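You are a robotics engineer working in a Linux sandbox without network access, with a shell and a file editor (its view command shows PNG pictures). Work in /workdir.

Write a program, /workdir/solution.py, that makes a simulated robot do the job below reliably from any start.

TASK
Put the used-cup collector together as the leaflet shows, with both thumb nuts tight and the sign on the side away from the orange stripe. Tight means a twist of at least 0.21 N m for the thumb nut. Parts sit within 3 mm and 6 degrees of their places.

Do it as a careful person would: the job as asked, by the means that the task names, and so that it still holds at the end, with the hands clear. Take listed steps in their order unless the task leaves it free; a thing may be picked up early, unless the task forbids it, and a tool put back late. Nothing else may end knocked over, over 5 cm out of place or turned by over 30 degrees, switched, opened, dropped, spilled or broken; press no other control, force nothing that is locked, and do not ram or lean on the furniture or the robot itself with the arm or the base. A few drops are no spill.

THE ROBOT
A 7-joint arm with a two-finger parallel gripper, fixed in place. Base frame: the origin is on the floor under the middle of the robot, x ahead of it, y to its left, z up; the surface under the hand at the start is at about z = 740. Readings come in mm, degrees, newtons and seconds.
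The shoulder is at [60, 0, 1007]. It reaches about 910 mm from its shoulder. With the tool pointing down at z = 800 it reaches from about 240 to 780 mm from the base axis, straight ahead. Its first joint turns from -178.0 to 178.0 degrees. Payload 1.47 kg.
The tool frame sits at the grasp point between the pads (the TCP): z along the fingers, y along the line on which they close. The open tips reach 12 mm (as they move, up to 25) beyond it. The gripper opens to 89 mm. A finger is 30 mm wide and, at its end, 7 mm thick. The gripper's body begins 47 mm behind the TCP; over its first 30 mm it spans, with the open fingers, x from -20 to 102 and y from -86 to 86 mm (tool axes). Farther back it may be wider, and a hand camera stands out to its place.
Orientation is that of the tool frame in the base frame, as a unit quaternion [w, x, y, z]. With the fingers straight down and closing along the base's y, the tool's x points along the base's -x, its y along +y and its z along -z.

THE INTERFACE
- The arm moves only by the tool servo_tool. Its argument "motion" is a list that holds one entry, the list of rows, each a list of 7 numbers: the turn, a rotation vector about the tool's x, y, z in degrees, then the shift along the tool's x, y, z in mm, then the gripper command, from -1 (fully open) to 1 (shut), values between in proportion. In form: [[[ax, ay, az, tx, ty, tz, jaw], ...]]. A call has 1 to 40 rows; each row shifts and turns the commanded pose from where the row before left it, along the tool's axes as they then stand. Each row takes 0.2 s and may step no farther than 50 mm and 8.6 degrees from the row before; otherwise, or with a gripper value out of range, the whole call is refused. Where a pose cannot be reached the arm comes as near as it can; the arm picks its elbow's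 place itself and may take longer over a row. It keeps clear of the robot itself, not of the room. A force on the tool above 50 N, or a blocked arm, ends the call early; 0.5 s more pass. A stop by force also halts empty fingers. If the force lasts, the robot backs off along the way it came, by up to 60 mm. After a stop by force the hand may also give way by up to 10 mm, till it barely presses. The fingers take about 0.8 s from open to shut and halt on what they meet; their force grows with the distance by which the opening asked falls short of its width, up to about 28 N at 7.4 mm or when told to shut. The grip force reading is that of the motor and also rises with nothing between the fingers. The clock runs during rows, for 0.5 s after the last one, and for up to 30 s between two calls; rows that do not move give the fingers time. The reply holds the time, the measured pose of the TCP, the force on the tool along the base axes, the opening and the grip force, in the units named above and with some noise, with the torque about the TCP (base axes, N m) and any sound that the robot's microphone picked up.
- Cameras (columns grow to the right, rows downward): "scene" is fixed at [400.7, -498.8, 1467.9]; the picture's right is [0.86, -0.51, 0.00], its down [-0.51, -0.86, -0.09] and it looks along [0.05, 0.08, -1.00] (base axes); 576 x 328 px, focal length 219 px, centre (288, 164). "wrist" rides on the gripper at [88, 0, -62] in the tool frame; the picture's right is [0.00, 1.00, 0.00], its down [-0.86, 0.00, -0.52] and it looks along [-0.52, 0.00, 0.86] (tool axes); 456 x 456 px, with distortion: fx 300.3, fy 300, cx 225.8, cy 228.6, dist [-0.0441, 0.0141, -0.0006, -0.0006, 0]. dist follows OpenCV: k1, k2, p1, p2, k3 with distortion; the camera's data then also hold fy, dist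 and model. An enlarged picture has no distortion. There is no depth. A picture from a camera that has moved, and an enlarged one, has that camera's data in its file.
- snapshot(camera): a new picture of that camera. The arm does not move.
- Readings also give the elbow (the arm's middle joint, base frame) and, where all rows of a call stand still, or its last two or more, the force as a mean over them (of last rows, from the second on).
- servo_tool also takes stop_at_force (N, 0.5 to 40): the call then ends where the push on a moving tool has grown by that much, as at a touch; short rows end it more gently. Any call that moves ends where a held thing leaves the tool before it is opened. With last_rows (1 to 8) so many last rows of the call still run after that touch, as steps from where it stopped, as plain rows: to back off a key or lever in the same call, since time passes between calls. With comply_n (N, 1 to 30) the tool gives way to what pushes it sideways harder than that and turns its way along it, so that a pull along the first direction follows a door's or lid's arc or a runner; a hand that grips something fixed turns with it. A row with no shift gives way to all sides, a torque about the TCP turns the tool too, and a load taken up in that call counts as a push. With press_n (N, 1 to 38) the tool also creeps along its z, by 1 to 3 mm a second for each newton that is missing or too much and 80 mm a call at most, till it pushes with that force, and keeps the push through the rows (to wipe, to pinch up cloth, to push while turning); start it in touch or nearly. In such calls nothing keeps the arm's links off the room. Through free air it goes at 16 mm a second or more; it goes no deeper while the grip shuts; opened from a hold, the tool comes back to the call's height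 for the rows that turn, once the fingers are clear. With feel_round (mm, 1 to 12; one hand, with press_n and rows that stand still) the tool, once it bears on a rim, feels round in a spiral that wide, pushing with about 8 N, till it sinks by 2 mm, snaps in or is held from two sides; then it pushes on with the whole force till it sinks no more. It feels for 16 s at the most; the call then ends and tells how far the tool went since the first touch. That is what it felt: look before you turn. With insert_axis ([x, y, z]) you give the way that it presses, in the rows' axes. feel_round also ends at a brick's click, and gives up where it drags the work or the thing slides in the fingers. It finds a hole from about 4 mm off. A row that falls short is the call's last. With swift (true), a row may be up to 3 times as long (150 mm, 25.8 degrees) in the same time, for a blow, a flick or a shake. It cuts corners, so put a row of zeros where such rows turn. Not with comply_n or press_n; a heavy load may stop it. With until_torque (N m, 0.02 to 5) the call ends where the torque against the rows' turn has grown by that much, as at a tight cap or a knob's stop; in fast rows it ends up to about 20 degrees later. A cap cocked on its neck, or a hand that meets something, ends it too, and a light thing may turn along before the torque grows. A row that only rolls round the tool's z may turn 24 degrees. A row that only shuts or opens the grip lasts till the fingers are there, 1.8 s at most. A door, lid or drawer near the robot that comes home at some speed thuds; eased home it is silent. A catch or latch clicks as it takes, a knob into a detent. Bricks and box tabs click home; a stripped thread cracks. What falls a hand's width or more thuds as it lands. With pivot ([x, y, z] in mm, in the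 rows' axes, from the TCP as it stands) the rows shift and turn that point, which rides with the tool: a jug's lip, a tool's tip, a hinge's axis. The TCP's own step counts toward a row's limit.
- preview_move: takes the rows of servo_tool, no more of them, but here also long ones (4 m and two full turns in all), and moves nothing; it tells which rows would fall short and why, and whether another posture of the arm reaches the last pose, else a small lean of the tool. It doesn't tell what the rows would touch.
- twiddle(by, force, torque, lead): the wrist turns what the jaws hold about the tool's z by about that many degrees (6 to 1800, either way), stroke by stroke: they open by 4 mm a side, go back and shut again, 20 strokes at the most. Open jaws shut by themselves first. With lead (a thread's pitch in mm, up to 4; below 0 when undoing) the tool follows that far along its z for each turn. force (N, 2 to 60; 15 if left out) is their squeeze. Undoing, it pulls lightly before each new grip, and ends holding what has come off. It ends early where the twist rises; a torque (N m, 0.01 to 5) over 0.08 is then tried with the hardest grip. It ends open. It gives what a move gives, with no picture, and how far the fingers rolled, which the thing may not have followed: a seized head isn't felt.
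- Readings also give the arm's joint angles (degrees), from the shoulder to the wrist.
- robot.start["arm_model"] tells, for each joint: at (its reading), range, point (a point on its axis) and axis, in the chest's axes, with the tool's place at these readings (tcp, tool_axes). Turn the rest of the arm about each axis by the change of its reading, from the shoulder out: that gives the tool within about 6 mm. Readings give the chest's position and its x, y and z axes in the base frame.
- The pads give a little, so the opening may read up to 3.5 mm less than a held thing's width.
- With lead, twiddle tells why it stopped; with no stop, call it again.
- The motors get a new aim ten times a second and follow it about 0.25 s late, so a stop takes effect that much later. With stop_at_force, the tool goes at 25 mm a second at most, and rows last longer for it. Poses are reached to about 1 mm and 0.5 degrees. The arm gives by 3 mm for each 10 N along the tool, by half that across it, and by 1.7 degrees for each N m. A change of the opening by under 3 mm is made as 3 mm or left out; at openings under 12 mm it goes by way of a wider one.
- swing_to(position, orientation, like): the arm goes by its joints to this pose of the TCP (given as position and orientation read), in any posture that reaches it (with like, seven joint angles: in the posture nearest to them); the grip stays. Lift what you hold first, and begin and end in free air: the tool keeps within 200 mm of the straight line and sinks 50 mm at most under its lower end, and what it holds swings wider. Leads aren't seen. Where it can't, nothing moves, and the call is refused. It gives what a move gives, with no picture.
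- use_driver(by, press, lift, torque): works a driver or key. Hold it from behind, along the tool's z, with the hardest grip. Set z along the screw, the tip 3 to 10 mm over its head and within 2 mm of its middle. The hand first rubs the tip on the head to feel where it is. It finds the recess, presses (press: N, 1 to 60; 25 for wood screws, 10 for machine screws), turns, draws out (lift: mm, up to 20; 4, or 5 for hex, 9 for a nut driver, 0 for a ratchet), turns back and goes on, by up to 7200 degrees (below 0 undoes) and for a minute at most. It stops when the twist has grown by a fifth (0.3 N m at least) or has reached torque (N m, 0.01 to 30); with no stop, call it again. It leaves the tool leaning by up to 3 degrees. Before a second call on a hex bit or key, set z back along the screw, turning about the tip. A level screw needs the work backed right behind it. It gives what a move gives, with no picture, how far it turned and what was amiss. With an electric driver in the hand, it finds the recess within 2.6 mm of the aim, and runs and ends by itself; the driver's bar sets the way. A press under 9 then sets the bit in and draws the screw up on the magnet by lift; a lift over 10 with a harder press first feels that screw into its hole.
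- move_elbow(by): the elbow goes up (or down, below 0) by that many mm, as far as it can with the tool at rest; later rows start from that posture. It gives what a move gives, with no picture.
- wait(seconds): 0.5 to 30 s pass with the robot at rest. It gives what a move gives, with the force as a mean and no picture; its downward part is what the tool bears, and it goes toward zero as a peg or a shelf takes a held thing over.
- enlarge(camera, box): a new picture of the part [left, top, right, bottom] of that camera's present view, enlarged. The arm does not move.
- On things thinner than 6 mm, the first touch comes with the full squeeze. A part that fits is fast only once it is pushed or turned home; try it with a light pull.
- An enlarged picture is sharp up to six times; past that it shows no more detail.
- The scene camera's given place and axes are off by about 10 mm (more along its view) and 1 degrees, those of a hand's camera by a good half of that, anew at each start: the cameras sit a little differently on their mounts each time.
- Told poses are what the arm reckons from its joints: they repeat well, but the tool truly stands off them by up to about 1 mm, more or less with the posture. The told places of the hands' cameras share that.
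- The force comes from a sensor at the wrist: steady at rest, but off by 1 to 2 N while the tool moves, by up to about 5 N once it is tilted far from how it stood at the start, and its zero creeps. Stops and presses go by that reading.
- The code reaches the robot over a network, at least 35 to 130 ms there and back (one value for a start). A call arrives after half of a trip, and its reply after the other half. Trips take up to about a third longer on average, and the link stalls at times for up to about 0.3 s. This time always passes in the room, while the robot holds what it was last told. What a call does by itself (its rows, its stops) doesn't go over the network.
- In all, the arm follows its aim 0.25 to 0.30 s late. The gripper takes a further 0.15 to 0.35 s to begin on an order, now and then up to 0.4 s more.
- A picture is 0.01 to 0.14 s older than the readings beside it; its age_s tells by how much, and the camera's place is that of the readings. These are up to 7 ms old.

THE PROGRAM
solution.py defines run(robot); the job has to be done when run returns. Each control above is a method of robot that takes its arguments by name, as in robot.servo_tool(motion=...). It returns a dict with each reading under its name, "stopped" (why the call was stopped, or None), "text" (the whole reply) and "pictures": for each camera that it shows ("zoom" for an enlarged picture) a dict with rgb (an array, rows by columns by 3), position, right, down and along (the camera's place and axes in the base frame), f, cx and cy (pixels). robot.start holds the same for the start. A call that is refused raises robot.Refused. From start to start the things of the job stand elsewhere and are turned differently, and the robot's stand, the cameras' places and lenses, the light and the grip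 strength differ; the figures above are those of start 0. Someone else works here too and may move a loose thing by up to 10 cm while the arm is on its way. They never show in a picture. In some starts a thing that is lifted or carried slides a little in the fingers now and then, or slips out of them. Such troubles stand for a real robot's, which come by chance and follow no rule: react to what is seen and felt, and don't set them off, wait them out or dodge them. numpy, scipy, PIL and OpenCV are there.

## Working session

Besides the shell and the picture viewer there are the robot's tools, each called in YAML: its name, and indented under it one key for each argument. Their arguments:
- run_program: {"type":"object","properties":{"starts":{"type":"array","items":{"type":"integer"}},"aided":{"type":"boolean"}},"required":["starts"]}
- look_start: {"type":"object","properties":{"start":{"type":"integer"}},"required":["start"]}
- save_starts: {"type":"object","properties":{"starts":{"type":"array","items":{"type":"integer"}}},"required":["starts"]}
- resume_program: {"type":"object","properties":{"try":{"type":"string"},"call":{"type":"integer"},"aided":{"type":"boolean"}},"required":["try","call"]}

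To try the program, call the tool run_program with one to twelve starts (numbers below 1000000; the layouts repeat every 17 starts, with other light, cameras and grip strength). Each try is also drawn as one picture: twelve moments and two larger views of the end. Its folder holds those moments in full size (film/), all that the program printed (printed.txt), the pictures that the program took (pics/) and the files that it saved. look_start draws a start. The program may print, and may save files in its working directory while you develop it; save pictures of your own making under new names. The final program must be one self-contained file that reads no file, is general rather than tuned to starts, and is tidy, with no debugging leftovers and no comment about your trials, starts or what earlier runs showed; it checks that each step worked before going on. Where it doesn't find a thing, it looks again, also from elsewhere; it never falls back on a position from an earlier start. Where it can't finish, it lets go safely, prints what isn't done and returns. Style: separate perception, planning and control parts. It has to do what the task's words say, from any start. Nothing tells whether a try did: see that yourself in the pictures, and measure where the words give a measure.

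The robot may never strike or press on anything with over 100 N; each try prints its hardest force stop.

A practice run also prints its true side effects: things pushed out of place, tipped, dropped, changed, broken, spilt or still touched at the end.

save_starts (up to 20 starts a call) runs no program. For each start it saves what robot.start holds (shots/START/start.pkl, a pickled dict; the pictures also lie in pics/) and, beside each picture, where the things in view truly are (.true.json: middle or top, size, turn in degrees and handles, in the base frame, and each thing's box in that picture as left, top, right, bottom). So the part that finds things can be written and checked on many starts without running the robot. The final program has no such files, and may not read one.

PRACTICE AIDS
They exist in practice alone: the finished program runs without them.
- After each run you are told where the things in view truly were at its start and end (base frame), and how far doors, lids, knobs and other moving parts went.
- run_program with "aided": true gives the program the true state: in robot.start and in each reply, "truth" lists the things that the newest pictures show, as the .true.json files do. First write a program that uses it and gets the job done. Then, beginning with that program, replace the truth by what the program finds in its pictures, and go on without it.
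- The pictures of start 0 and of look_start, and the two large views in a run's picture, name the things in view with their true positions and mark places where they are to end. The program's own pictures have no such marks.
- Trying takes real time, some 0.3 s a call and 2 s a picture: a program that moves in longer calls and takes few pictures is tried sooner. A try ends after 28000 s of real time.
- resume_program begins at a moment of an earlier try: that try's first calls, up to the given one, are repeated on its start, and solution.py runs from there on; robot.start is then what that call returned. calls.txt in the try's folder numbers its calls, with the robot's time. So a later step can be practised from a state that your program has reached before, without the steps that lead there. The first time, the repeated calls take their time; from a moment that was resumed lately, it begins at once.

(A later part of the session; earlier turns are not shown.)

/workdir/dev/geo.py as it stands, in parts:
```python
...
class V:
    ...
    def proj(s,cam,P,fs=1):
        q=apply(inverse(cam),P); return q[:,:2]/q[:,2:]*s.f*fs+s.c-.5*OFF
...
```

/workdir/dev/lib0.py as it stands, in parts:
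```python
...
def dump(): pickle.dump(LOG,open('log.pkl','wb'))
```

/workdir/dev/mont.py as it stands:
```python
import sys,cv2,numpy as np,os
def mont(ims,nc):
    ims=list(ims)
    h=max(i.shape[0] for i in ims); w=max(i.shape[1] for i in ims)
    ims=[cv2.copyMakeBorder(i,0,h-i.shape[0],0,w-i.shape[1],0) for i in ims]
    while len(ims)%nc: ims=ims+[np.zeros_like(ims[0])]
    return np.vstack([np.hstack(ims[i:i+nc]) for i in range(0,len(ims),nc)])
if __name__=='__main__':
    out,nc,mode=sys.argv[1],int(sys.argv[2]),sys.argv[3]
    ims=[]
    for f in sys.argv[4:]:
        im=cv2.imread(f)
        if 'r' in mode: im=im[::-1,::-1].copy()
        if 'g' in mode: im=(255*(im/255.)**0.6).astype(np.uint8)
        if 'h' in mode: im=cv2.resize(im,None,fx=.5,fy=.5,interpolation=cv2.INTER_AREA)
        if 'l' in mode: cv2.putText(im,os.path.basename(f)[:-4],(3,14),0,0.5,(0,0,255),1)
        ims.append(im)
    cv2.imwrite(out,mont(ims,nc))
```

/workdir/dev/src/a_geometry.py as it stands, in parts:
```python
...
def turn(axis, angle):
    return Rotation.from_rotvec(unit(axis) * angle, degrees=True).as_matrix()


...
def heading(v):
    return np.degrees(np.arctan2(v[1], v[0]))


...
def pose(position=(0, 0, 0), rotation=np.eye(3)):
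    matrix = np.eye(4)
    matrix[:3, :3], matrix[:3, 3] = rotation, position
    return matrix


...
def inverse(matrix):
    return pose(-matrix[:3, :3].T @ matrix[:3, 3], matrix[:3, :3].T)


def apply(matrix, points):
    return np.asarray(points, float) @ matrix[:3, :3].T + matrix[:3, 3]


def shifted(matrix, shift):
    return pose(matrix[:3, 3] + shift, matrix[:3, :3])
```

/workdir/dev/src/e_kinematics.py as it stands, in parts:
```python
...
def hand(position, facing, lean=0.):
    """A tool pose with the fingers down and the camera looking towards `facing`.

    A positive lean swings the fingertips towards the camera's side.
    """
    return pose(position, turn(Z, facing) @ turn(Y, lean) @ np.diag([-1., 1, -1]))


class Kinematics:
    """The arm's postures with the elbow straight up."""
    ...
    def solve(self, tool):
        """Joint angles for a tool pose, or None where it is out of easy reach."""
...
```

run_program:
  starts: [0,2]
  aided: true

```text
start 0: the program ran to its end; ended at 19 s after 19 calls; force stops 0; side effects: none; picture: runs/008_start0/film.png
truly, at the start (base frame, mm): drain bottle middle [173.0, -573.0, 800.0], turned -164.0 degrees; top plate middle [220.0, -269.0, 761.0], turned 44.0 degrees; cup tube middle [388.0, -100.0, 805.0], turned -139.0 degrees; cup tube middle [614.0, -239.0, 805.0], turned 16.0 degrees; drain funnel middle [81.0, -691.0, 759.0], turned -26.0 degrees; strainer middle [23.0, -477.0, 752.0], turned -57.0 degrees; cup sign middle [22.0, -567.0, 795.0], turned -135.0 degrees; thumb nut middle [111.0, -524.0, 747.0], turned -105.0 degrees; thumb nut middle [60.0, -407.0, 747.0], turned -39.0 degrees; green tea pack middle [-142.0, -651.0, 749.0], turned -131.0 degrees;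 cup collector base middle [325.0, -396.0, 824.0], turned -135.0 degrees
truly, at the end (base frame, mm): drain bottle middle [173.0, -573.0, 800.0], turned -164.0 degrees; top plate middle [220.0, -269.0, 761.0], turned 44.0 degrees; cup tube middle [388.0, -100.0, 805.0], turned -139.0 degrees; cup tube middle [614.0, -239.0, 805.0], turned 16.0 degrees; drain funnel middle [81.0, -691.0, 759.0], turned -26.0 degrees; strainer middle [23.0, -477.0, 752.0], turned -57.0 degrees; cup sign middle [22.0, -567.0, 795.0], turned -135.0 degrees; thumb nut middle [111.0, -524.0, 747.0], turned -105.0 degrees; thumb nut middle [60.0, -407.0, 747.0], turned -39.0 degrees
[-90.  -38.9   0.  139.3  -0.   48.6   0. ] [-87.8, -38.8, -1.7, 139.0, -1.8, 49.0, 1.2] [-0.  0.  0.] [-0.2 -0.2  0. ] 3.9 None
[-62.  -38.9   0.  139.3  -0.   48.6   0. ] [-62.6, -38.9, 0.6, 139.4, 0.4, 48.4, -0.1] [ 0.6 -0.2  0.1] [ 0.1 -0.1  0.1] 7.2 None
[-34.  -38.9   0.  139.3  -0.   48.6   0. ] [-34.3, -38.8, 0.2, 139.2, 0.4, 48.6, -0.4] [0.3 0.2 0.2] [-0.1 -0.2  0.1] 10.0 None
[ -6.  -38.9   0.  139.3  -0.   48.6   0. ] [-6.1, -38.9, 0.1, 139.3, 0.0, 48.6, 0.3] [-0.2  0.4 -0.2] [-0.3  0.3 -0.2] 12.6 None
[ 22.  -38.9   0.  139.3  -0.   48.6   0. ] [21.4, -38.8, 0.6, 139.2, 0.3, 48.8, -0.1] [-0.7  0.6  0.1] [-0.5  0.1  0.1] 15.4 None
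[ 50.  -38.9   0.  139.3  -0.   48.6   0. ] [48.9, -38.9, 0.8, 139.4, 1.0, 48.4, -0.9] [-0.3  0.6 -0.2] [ 0.1  0.2 -0.1] 18.2 None
0.97 times; it has an f, cx and cy of its own {'position': array([ 344.4,  340.1, 1207.9]), 'right': array([ 0.8, -0.6, -0. ]), 'down': array([-0.6, -0.8,  0. ]), 'along': array([-0.,  0., -1.]), 'f': 289.8, 'cx': 225.2, 'cy': 228.1, 'age_s': 0.037}

start 2: the program ran to its end; ended at 19 s after 19 calls; force stops 0; side effects: none; picture: runs/008_start2/film.png
truly, at the start (base frame, mm): drain bottle middle [671.0, -295.0, 800.0], turned -123.0 degrees; top plate middle [495.0, -50.0, 761.0], turned -90.0 degrees; cup tube middle [510.0, 325.0, 805.0], turned -92.0 degrees; cup tube middle [769.0, 315.0, 805.0], turned -126.0 degrees; drain funnel middle [790.0, -342.0, 775.0], turned 96.0 degrees; strainer middle [575.0, -270.0, 752.0], turned -141.0 degrees; cup sign middle [567.0, -385.0, 795.0], turned -90.0 degrees; thumb nut middle [472.0, -291.0, 747.0], turned -132.0 degrees; thumb nut middle [616.0, -371.0, 747.0], turned 69.0 degrees; green tea pack middle [510.0, -560.0, 749.0], turned -86.0 degrees
truly, at the end (base frame, mm): drain bottle middle [671.0, -295.0, 800.0], turned -123.0 degrees; top plate middle [495.0, -50.0, 761.0], turned -90.0 degrees; cup tube middle [510.0, 325.0, 805.0], turned -92.0 degrees; cup tube middle [769.0, 315.0, 805.0], turned -126.0 degrees; drain funnel middle [790.0, -342.0, 775.0], turned 96.0 degrees; drip float middle [480.0, 480.0, 752.0], turned -90.0 degrees
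[-90.  -38.9   0.  139.3  -0.   48.6   0. ] [-88.1, -39.0, -1.5, 139.3, -1.7, 48.6, 1.3] [-0.5  0.1  0.3] [-0.2 -0.1  0.4] 4.5 None
[-62.  -38.9   0.  139.3  -0.   48.6   0. ] [-62.4, -38.8, 0.4, 139.2, 0.4, 48.9, -0.2] [ 0.2  0.7 -0.1] [0.1 0.5 0.3] 7.5 None
[-34.  -38.9   0.  139.3  -0.   48.6   0. ] [-34.6, -38.7, 0.6, 139.1, 0.3, 48.8, 0.0] [0.7 0.4 0.3] [0.3 0.3 0.3] 9.9 None
[ -6.  -38.9   0.  139.3  -0.   48.6   0. ] [-6.0, -39.0, 0.1, 139.4, 0.0, 48.6, -0.1] [-0.4  0.2  0.1] [-0.4  0.1  0.1] 12.4 None
[ 22.  -38.9   0.  139.3  -0.   48.6   0. ] [21.6, -38.7, 0.3, 139.0, 0.3, 48.9, -0.2] [ 0.6 -0.7  0. ] [ 0.6 -0.7  0. ] 15.6 None
[ 50.  -38.9   0.  139.3  -0.   48.6   0. ] [48.5, -38.9, 1.2, 139.2, 0.8, 48.8, -0.7] [-0.  -0.3 -0.2] [ 0.4 -0.5 -0.2] 18.0 None
0.97 times; it has an f, cx and cy of its own {'position': array([ 343.9,  336.8, 1207.5]), 'right': array([ 0.8, -0.6,  0. ]), 'down': array([-0.6, -0.8,  0. ]), 'along': array([-0., -0., -1.]), 'f': 289.8, 'cx': 225.2, 'cy': 228.1, 'age_s': 0.045}
```

```bash
cd /workdir/dev; cat > mos.py <<'E'
from geo import *
out=[]
for run,o,yaw,ks in (('008_start0',(325,-396),-45,(0,1,3)),('008_start2',(660,-50),0,(2,4))):
  L=pickle.load(open(f'../runs/{run}/log.pkl','rb'))
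  B=pose([*o,740],turn(Z,yaw))
  for k in ks:
    v=V(L[k]['pic']); im=(255*(v.rgb[...,::-1]/255.)**.7).astype(np.uint8); im=cv2.resize(im,None,fx=1.4,fy=1.4,interpolation=cv2.INTER_CUBIC)
    def seg(a,b,c):
        P=apply(B,np.linspace(a,b,40)); ok=apply(inverse(v.told),P)[:,2]>50
        for p in v.proj(v.told,P)[ok]*1.4: cv2.circle(im,tuple(np.round(p).astype(int).tolist()),1,c,-1)
    for z in(0,100):
        seg([85,-215,z],[85,215,z],(0,0,255)); 
        for s in(-1,1): seg([85,215*s,z],[280,215*s,z],(0,0,255))
    seg([87,-210,100],[280,-210,365],(0,255,0));seg([87,210,100],[280,210,365],(0,255,0))
    seg([300,-600,0],[300,600,0],(255,0,0)); seg([-250,-600,0],[-250,600,0],(255,0,0)); seg([-250,-400,0],[300,-400,0],(255,0,0)); seg([-250,450,0],[300,450,0],(255,0,0))
    out.append(im)
cv2.imwrite('m1.png',mont(out,3))
E
python3 mos.py
```

```text
(no output)
```

View /workdir/dev/m1.png

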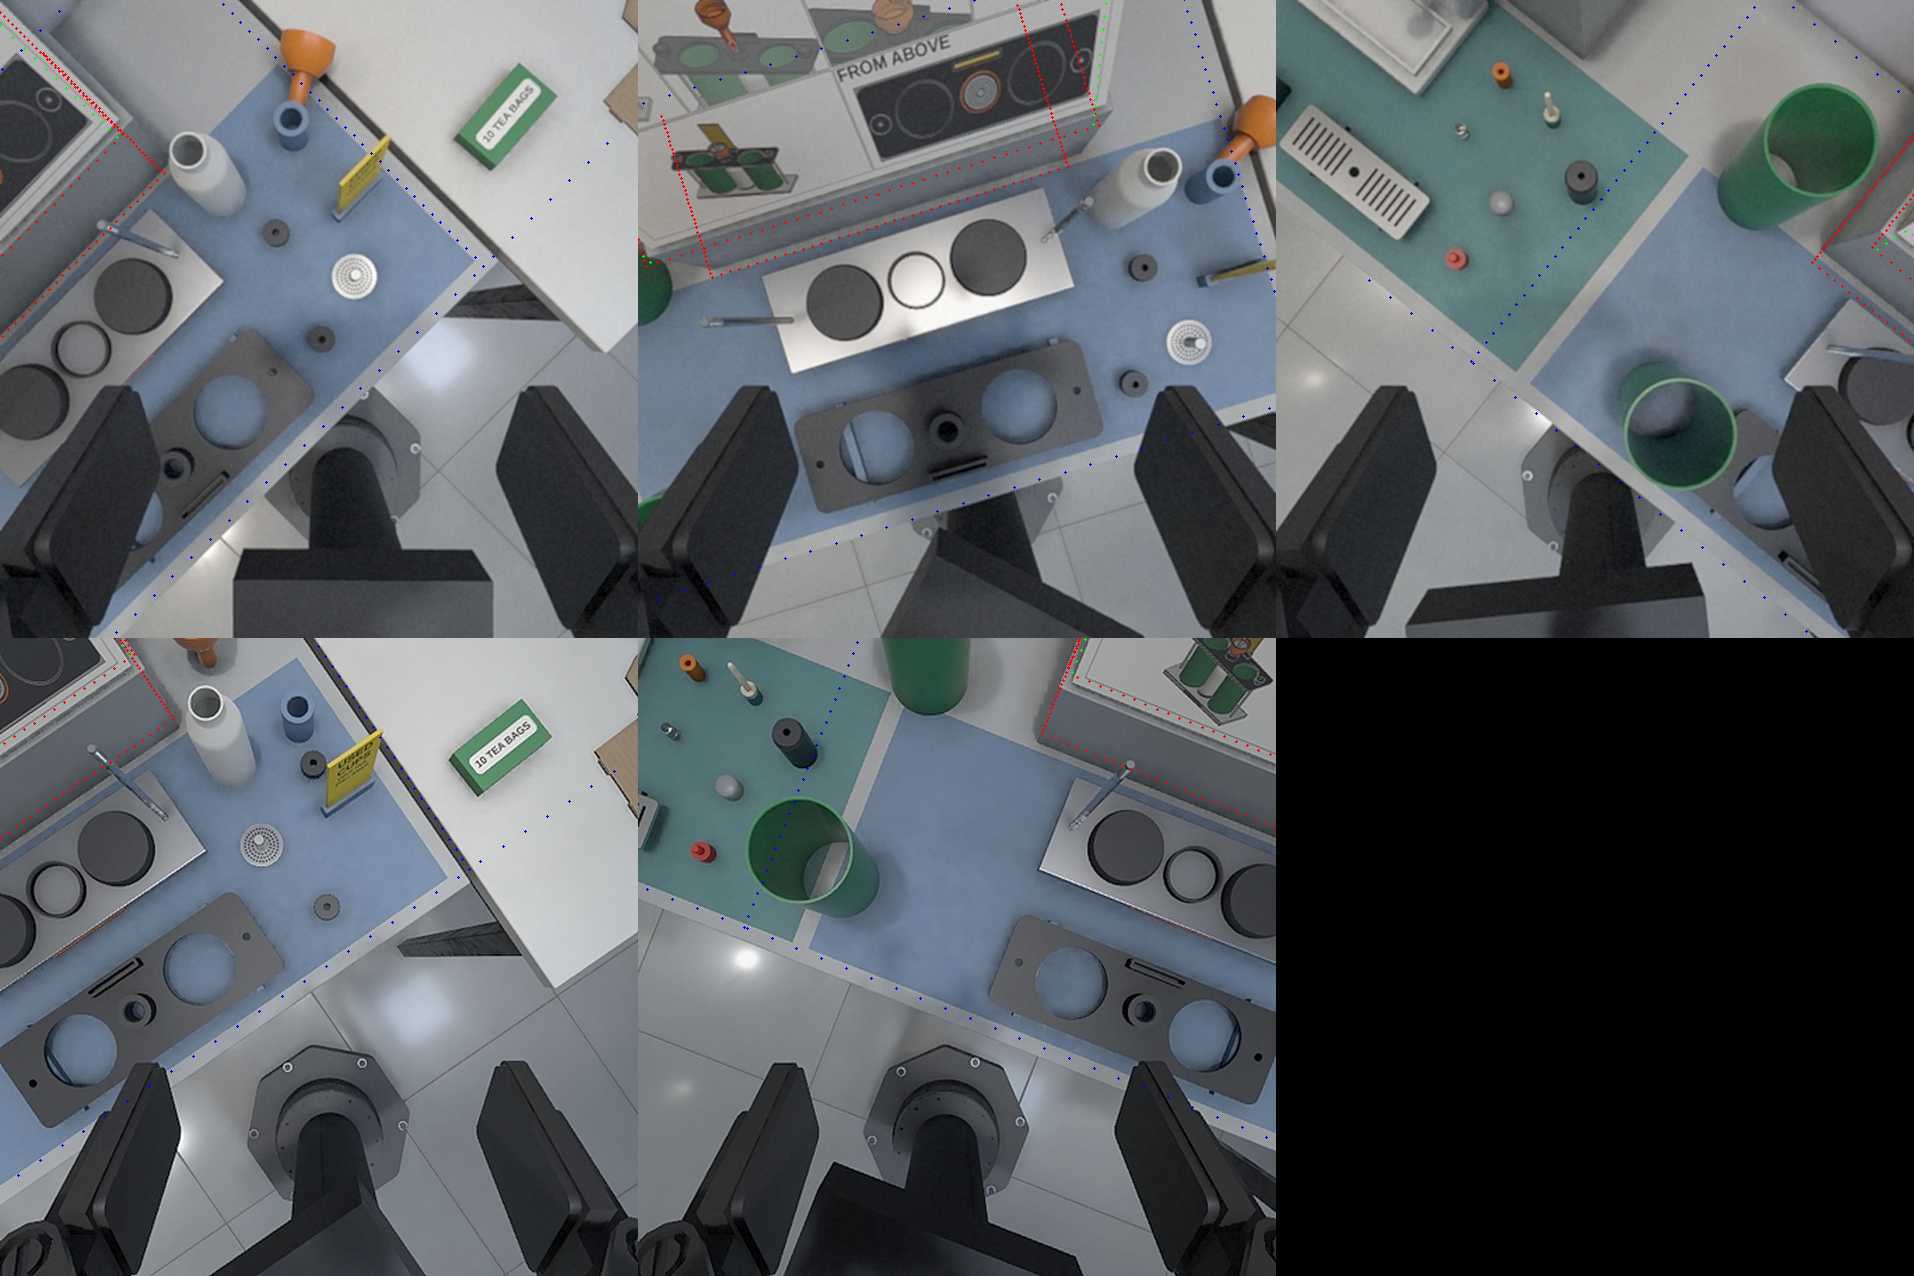

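```bash
cd /workdir/dev; cat > col1.py <<'E'
import pickle
def run(robot):
    K=Kinematics(robot.start); LOG=[]; TR={}
    def swing(T,tag):
        q=K.solve(T); x,y,z,w=Rotation.from_matrix(T[:3,:3]).as_quat()
        if q is None: print('no ik',tag); return
        robot.swing_to(position=T[:3,3].tolist(),orientation=[w,x,y,z],like=q.tolist())
        r=robot.wait(seconds=.5)
        z=robot.enlarge(camera='wrist',box=[0,0,456,456])
        for t in z['truth']: TR[t['name']]=t
        LOG.append(dict(tag=tag,pic=z['pictures']['zoom'],read={k:v for k,v in r.items() if k not in('pictures','text')},truth=z.get('truth')))
    p=np.array(robot.start['position'])
    robot.servo_tool(motion=[[[0,0,0,0,0,-(1120-p[2])/4,-1]]*4])
    azs=[-84,-56,-28,0,28]
    if heading(p-K.shoulder)>-20: azs=azs[::-1]
    for az in azs: swing(hand(K.shoulder*[1,1,0]+turn(Z,az)@[430,0,1110],az+180,31),'survey')
    b=TR['cup collector base']; B=pose([*b['centre'][:2],740],turn(Z,b['yaw']+90))
    def look(t,d,facing,lean,tag):
        H=hand([0,0,0],facing,lean)
        swing(B@shifted(H,np.array(t)-apply(H,np.array([88,0,-62])+d*np.array([-.5163,0,.8564]))),tag)
    look([-40,300,0],420,180,31,'side')
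    look([0,0,20],380,270,0,'cal')
    look([-20,0,20],380,180,31,'cal')
    look([0,0,20],380,90,0,'cal')
    look([-40,-280,0],400,180,31,'side')
    look([-40,-280,0],420,270,5,'side')
    pickle.dump(LOG,open('log.pkl','wb'))
E
cat src/a_geometry.py src/e_kinematics.py col1.py > ../solution.py
```

```text
(no output)
```

run_program:
  starts: [17,19,21,22,25,26,29,33]
  aided: true

```text
start 17: the program ran to its end; ended at 40 s after 31 calls; force stops 0; side effects: none; picture: runs/009_start17/film.png
truly, at the start (base frame, mm): drain bottle middle [173.0, -573.0, 800.0], turned -164.0 degrees; top plate middle [220.0, -269.0, 761.0], turned 44.0 degrees; cup tube middle [388.0, -100.0, 805.0], turned -139.0 degrees; cup tube middle [614.0, -239.0, 805.0], turned 16.0 degrees; drain funnel middle [81.0, -691.0, 759.0], turned -26.0 degrees; strainer middle [23.0, -477.0, 752.0], turned -57.0 degrees; cup sign middle [22.0, -567.0, 795.0], turned -135.0 degrees; cup collector leaflet middle [455.0, -526.0, 973.0], turned -135.0 degrees; cup collector base middle [325.0, -396.0, 824.0], turned -135.0 degrees; tap bonnet middle [636.0, -43.0, 763.0], turned -135.0 degrees; grey tap button middle [629.0, 49.0, 748.0], turned -135.0 degrees; drip float middle [573.0, 106.0, 752.0], turned -135.0 degrees; tap plunger middle [718.0, -18.0, 768.0], turned -135.0 degrees
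truly, at the end (base frame, mm): drain bottle middle [173.0, -573.0, 800.0], turned -164.0 degrees; top plate middle [220.0, -269.0, 761.0], turned 44.0 degrees; cup tube middle [388.0, -100.0, 805.0], turned -139.0 degrees; cup tube middle [614.0, -239.0, 805.0], turned 16.0 degrees; drain funnel middle [81.0, -691.0, 759.0], turned -26.0 degrees; strainer middle [23.0, -477.0, 752.0], turned -57.0 degrees; cup sign middle [22.0, -567.0, 795.0], turned -135.0 degrees; thumb nut middle [111.0, -524.0, 747.0], turned -105.0 degrees; thumb nut middle [60.0, -407.0, 747.0], turned -39.0 degrees; cup collector leaflet middle [455.0, -526.0, 973.0], turned -135.0 degrees; cup collector base middle [325.0, -396.0, 824.0], turned -135.0 degrees
no ik cal

start 19: the program ran to its end; ended at 38 s after 34 calls; force stops 0; side effects: none; picture: runs/009_start19/film.png
truly, at the start (base frame, mm): drain bottle middle [671.0, -295.0, 800.0], turned -123.0 degrees; top plate middle [495.0, -50.0, 761.0], turned -90.0 degrees; cup tube middle [510.0, 325.0, 805.0], turned -92.0 degrees; cup tube middle [769.0, 315.0, 805.0], turned -126.0 degrees; drain funnel middle [790.0, -342.0, 775.0], turned 96.0 degrees; strainer middle [575.0, -270.0, 752.0], turned -141.0 degrees; cup sign middle [567.0, -385.0, 795.0], turned -90.0 degrees; thumb nut middle [472.0, -291.0, 747.0], turned -132.0 degrees; thumb nut middle [616.0, -371.0, 747.0], turned 69.0 degrees; green tea pack middle [510.0, -560.0, 749.0], turned -86.0 degrees
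truly, at the end (base frame, mm): drain bottle middle [671.0, -295.0, 800.0], turned -123.0 degrees; top plate middle [495.0, -50.0, 761.0], turned -90.0 degrees; cup tube middle [510.0, 325.0, 805.0], turned -92.0 degrees; cup tube middle [769.0, 315.0, 805.0], turned -126.0 degrees; drain funnel middle [790.0, -342.0, 775.0], turned 96.0 degrees; strainer middle [575.0, -270.0, 752.0], turned -141.0 degrees; cup sign middle [567.0, -385.0, 795.0], turned -90.0 degrees; thumb nut middle [472.0, -291.0, 747.0], turned -132.0 degrees; thumb nut middle [616.0, -371.0, 747.0], turned 69.0 degrees; cup collector leaflet middle [844.0, -50.0, 973.0], turned -90.0 degrees; cup collector base middle [660.0, -50.0, 824.0], turned -90.0 degrees

start 21: the program ran to its end; ended at 41 s after 34 calls; force stops 0; side effects: none; picture: runs/009_start21/film.png
truly, at the start (base frame, mm): drain bottle middle [208.0, -571.0, 800.0], turned -100.0 degrees; top plate middle [308.0, -262.0, 761.0], turned 48.0 degrees; cup tube middle [502.0, -57.0, 805.0], turned 3.0 degrees; cup tube middle [583.0, -201.0, 805.0], turned 163.0 degrees; drain funnel middle [300.0, -774.0, 775.0], turned -23.0 degrees; strainer middle [225.0, -687.0, 752.0], turned -166.0 degrees; cup sign middle [93.0, -567.0, 795.0], turned -135.0 degrees; thumb nut middle [141.0, -429.0, 747.0], turned -65.0 degrees; cup collector base middle [396.0, -396.0, 824.0], turned -135.0 degrees; cup collector leaflet middle [526.0, -526.0, 973.0], turned -135.0 degrees
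truly, at the end (base frame, mm): drain bottle middle [208.0, -571.0, 800.0], turned -100.0 degrees; top plate middle [308.0, -262.0, 761.0], turned 48.0 degrees; cup tube middle [502.0, -57.0, 805.0], turned 3.0 degrees; cup tube middle [583.0, -201.0, 805.0], turned 163.0 degrees; drain funnel middle [300.0, -774.0, 775.0], turned -23.0 degrees; strainer middle [225.0, -687.0, 752.0], turned -166.0 degrees; cup sign middle [93.0, -567.0, 795.0], turned -135.0 degrees; thumb nut middle [141.0, -429.0, 747.0], turned -65.0 degrees; thumb nut middle [60.0, -474.0, 747.0], turned 115.0 degrees; cup collector leaflet middle [526.0, -526.0, 973.0], turned -135.0 degrees; cup collector base middle [396.0, -396.0, 824.0], turned -135.0 degrees

start 22: the program ran to its end; ended at 38 s after 31 calls; force stops 0; side effects: none; picture: runs/009_start22/film.png
truly, at the start (base frame, mm): drain bottle middle [342.0, -292.0, 800.0], turned -12.0 degrees; top plate middle [308.0, -77.0, 761.0], turned -92.0 degrees; cup tube middle [289.0, 207.0, 805.0], turned 135.0 degrees; cup tube middle [474.0, 308.0, 805.0], turned 51.0 degrees; drain funnel middle [444.0, -433.0, 760.0], turned -49.0 degrees; strainer middle [624.0, -316.0, 752.0], turned -77.0 degrees; cup sign middle [367.0, -385.0, 795.0], turned -90.0 degrees; thumb nut middle [305.0, -408.0, 747.0], turned 80.0 degrees; thumb nut middle [232.0, -326.0, 747.0], turned 43.0 degrees; green tea pack middle [310.0, -560.0, 749.0], turned -86.0 degrees
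truly, at the end (base frame, mm): drain bottle middle [342.0, -292.0, 800.0], turned -12.0 degrees; top plate middle [308.0, -77.0, 761.0], turned -92.0 degrees; cup tube middle [289.0, 207.0, 805.0], turned 135.0 degrees; drain funnel middle [444.0, -433.0, 760.0], turned -49.0 degrees; strainer middle [624.0, -316.0, 752.0], turned -77.0 degrees; cup sign middle [367.0, -385.0, 795.0], turned -90.0 degrees; thumb nut middle [305.0, -408.0, 747.0], turned 80.0 degrees; thumb nut middle [232.0, -326.0, 747.0], turned 43.0 degrees; cup collector leaflet middle [644.0, -50.0, 973.0], turned -90.0 degrees; cup collector base middle [460.0, -50.0, 824.0], turned -90.0 degrees
no ik cal

start 25: the program ran to its end; ended at 40 s after 31 calls; force stops 0; side effects: none; picture: runs/009_start25/film.png
truly, at the start (base frame, mm): drain bottle middle [190.0, -652.0, 800.0], turned 48.0 degrees; top plate middle [266.0, -248.0, 758.0], turned -135.0 degrees; cup tube middle [432.0, 19.0, 805.0], turned -4.0 degrees; cup tube middle [566.0, -204.0, 805.0], turned 85.0 degrees; drain funnel middle [125.0, -549.0, 775.0], turned 123.0 degrees; strainer middle [-8.0, -476.0, 752.0], turned -130.0 degrees; cup sign middle [22.0, -567.0, 795.0], turned -135.0 degrees; thumb nut middle [54.0, -437.0, 747.0], turned 20.0 degrees; thumb nut middle [87.0, -368.0, 747.0], turned -12.0 degrees; cup collector base middle [325.0, -396.0, 824.0], turned -135.0 degrees; cup collector leaflet middle [455.0, -526.0, 973.0], turned -135.0 degrees
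truly, at the end (base frame, mm): drain bottle middle [190.0, -652.0, 800.0], turned 48.0 degrees; top plate middle [266.0, -248.0, 758.0], turned -135.0 degrees; cup tube middle [432.0, 19.0, 805.0], turned -4.0 degrees; cup tube middle [566.0, -204.0, 805.0], turned 85.0 degrees; drain funnel middle [125.0, -549.0, 775.0], turned 123.0 degrees; strainer middle [-8.0, -476.0, 752.0], turned -130.0 degrees; cup sign middle [22.0, -567.0, 795.0], turned -135.0 degrees; thumb nut middle [54.0, -437.0, 747.0], turned 20.0 degrees; thumb nut middle [87.0, -368.0, 747.0], turned -12.0 degrees; cup collector leaflet middle [455.0, -526.0, 973.0], turned -135.0 degrees; cup collector base middle [325.0, -396.0, 824.0], turned -135.0 degrees
no ik cal

start 26: the program ran to its end; ended at 43 s after 34 calls; force stops 0; side effects: none; picture: runs/009_start26/film.png
truly, at the start (base frame, mm): drain bottle middle [236.0, -576.0, 800.0], turned -133.0 degrees; top plate middle [377.0, -226.0, 757.0], turned -133.0 degrees; cup tube middle [598.0, -6.0, 805.0], turned -134.0 degrees; cup tube middle [726.0, -193.0, 805.0], turned 65.0 degrees; drain funnel middle [327.0, -670.0, 775.0], turned -44.0 degrees; strainer middle [215.0, -424.0, 752.0], turned -149.0 degrees; cup sign middle [128.0, -531.0, 795.0], turned -135.0 degrees; thumb nut middle [162.0, -323.0, 747.0], turned -36.0 degrees; thumb nut middle [134.0, -399.0, 747.0], turned -50.0 degrees; green tea pack middle [-35.0, -615.0, 749.0], turned -131.0 degrees; cup collector base middle [431.0, -361.0, 824.0], turned -135.0 degrees
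truly, at the end (base frame, mm): drain bottle middle [236.0, -576.0, 800.0], turned -133.0 degrees; top plate middle [377.0, -226.0, 757.0], turned -133.0 degrees; cup tube middle [598.0, -6.0, 805.0], turned -134.0 degrees; cup tube middle [726.0, -193.0, 805.0], turned 65.0 degrees; drain funnel middle [327.0, -670.0, 775.0], turned -44.0 degrees; strainer middle [215.0, -424.0, 752.0], turned -149.0 degrees; cup sign middle [128.0, -531.0, 795.0], turned -135.0 degrees; thumb nut middle [162.0, -323.0, 747.0], turned -36.0 degrees; thumb nut middle [134.0, -399.0, 747.0], turned -50.0 degrees; cup collector leaflet middle [561.0, -491.0, 973.0], turned -135.0 degrees; cup collector base middle [431.0, -361.0, 824.0], turned -135.0 degrees

start 29: the program ran to its end; ended at 38 s after 31 calls; force stops 0; side effects: none; picture: runs/009_start29/film.png
truly, at the start (base frame, mm): drain bottle middle [495.0, -273.0, 800.0], turned -6.0 degrees; top plate middle [269.0, -12.0, 760.0], turned -91.0 degrees; cup tube middle [351.0, 252.0, 805.0], turned 170.0 degrees; cup tube middle [498.0, 317.0, 805.0], turned 59.0 degrees; drain funnel middle [454.0, -332.0, 760.0], turned 110.0 degrees; strainer middle [345.0, -241.0, 752.0], turned -108.0 degrees; cup sign middle [367.0, -385.0, 795.0], turned -90.0 degrees; thumb nut middle [246.0, -379.0, 747.0], turned 42.0 degrees; thumb nut middle [585.0, -378.0, 747.0], turned 82.0 degrees; green tea pack middle [310.0, -560.0, 749.0], turned -86.0 degrees; brown tea-break box left inner wall middle [193.0, -686.0, 741.0], turned to 0.0 degrees (shut 90.0, open 0.0); brown tea-break box left wall top middle [193.0, -720.0, 741.0], turned to 0.0 degrees (shut 90.0, open 0.0)
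truly, at the end (base frame, mm): drain bottle middle [495.0, -273.0, 800.0], turned -6.0 degrees; top plate middle [269.0, -12.0, 760.0], turned -91.0 degrees; cup tube middle [351.0, 252.0, 805.0], turned 170.0 degrees; cup tube middle [498.0, 317.0, 805.0], turned 59.0 degrees; drain funnel middle [454.0, -332.0, 760.0], turned 110.0 degrees; strainer middle [345.0, -241.0, 752.0], turned -108.0 degrees; cup sign middle [367.0, -385.0, 795.0], turned -90.0 degrees; thumb nut middle [246.0, -379.0, 747.0], turned 42.0 degrees; thumb nut middle [585.0, -378.0, 747.0], turned 82.0 degrees; cup collector leaflet middle [644.0, -50.0, 973.0], turned -90.0 degrees; cup collector base middle [460.0, -50.0, 824.0], turned -90.0 degrees
truly, parts that move: brown tea-break box left inner wall turns from 90 (shut) to 0 (open) degrees: 0 at the start, 0 to 0 on the way, 0 at the end; brown tea-break box left wall top turns from 90 (shut) to 0 (open) degrees: 0 at the start, 0 to 0 on the way, 0 at the end
no ik cal

start 33: the program ran to its end; ended at 38 s after 34 calls; force stops 0; side effects: none; picture: runs/009_start33/film.png
truly, at the start (base frame, mm): drain bottle middle [233.0, -586.0, 800.0], turned -26.0 degrees; top plate middle [315.0, -315.0, 761.0], turned -135.0 degrees; cup tube middle [557.0, -57.0, 805.0], turned 65.0 degrees; cup tube middle [588.0, -217.0, 805.0], turned 42.0 degrees; drain funnel middle [51.0, -597.0, 775.0], turned -177.0 degrees; strainer middle [233.0, -704.0, 752.0], turned 123.0 degrees; cup sign middle [128.0, -602.0, 795.0], turned -135.0 degrees; thumb nut middle [151.0, -514.0, 747.0], turned -141.0 degrees; thumb nut middle [112.0, -454.0, 747.0], turned -17.0 degrees; green tea pack middle [-36.0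, -686.0, 749.0], turned -131.0 degrees; cup collector base middle [431.0, -431.0, 824.0], turned -135.0 degrees
truly, at the end (base frame, mm): drain bottle middle [233.0, -586.0, 800.0], turned -26.0 degrees; top plate middle [315.0, -315.0, 761.0], turned -135.0 degrees; drain funnel middle [51.0, -597.0, 775.0], turned -177.0 degrees; strainer middle [233.0, -704.0, 752.0], turned 123.0 degrees; cup sign middle [128.0, -602.0, 795.0], turned -135.0 degrees; thumb nut middle [151.0, -514.0, 747.0], turned -141.0 degrees; thumb nut middle [112.0, -454.0, 747.0], turned -17.0 degrees; cup collector leaflet middle [564.0, -554.0, 973.0], turned -135.0 degrees; cup collector base middle [431.0, -431.0, 824.0], turned -135.0 degrees
```

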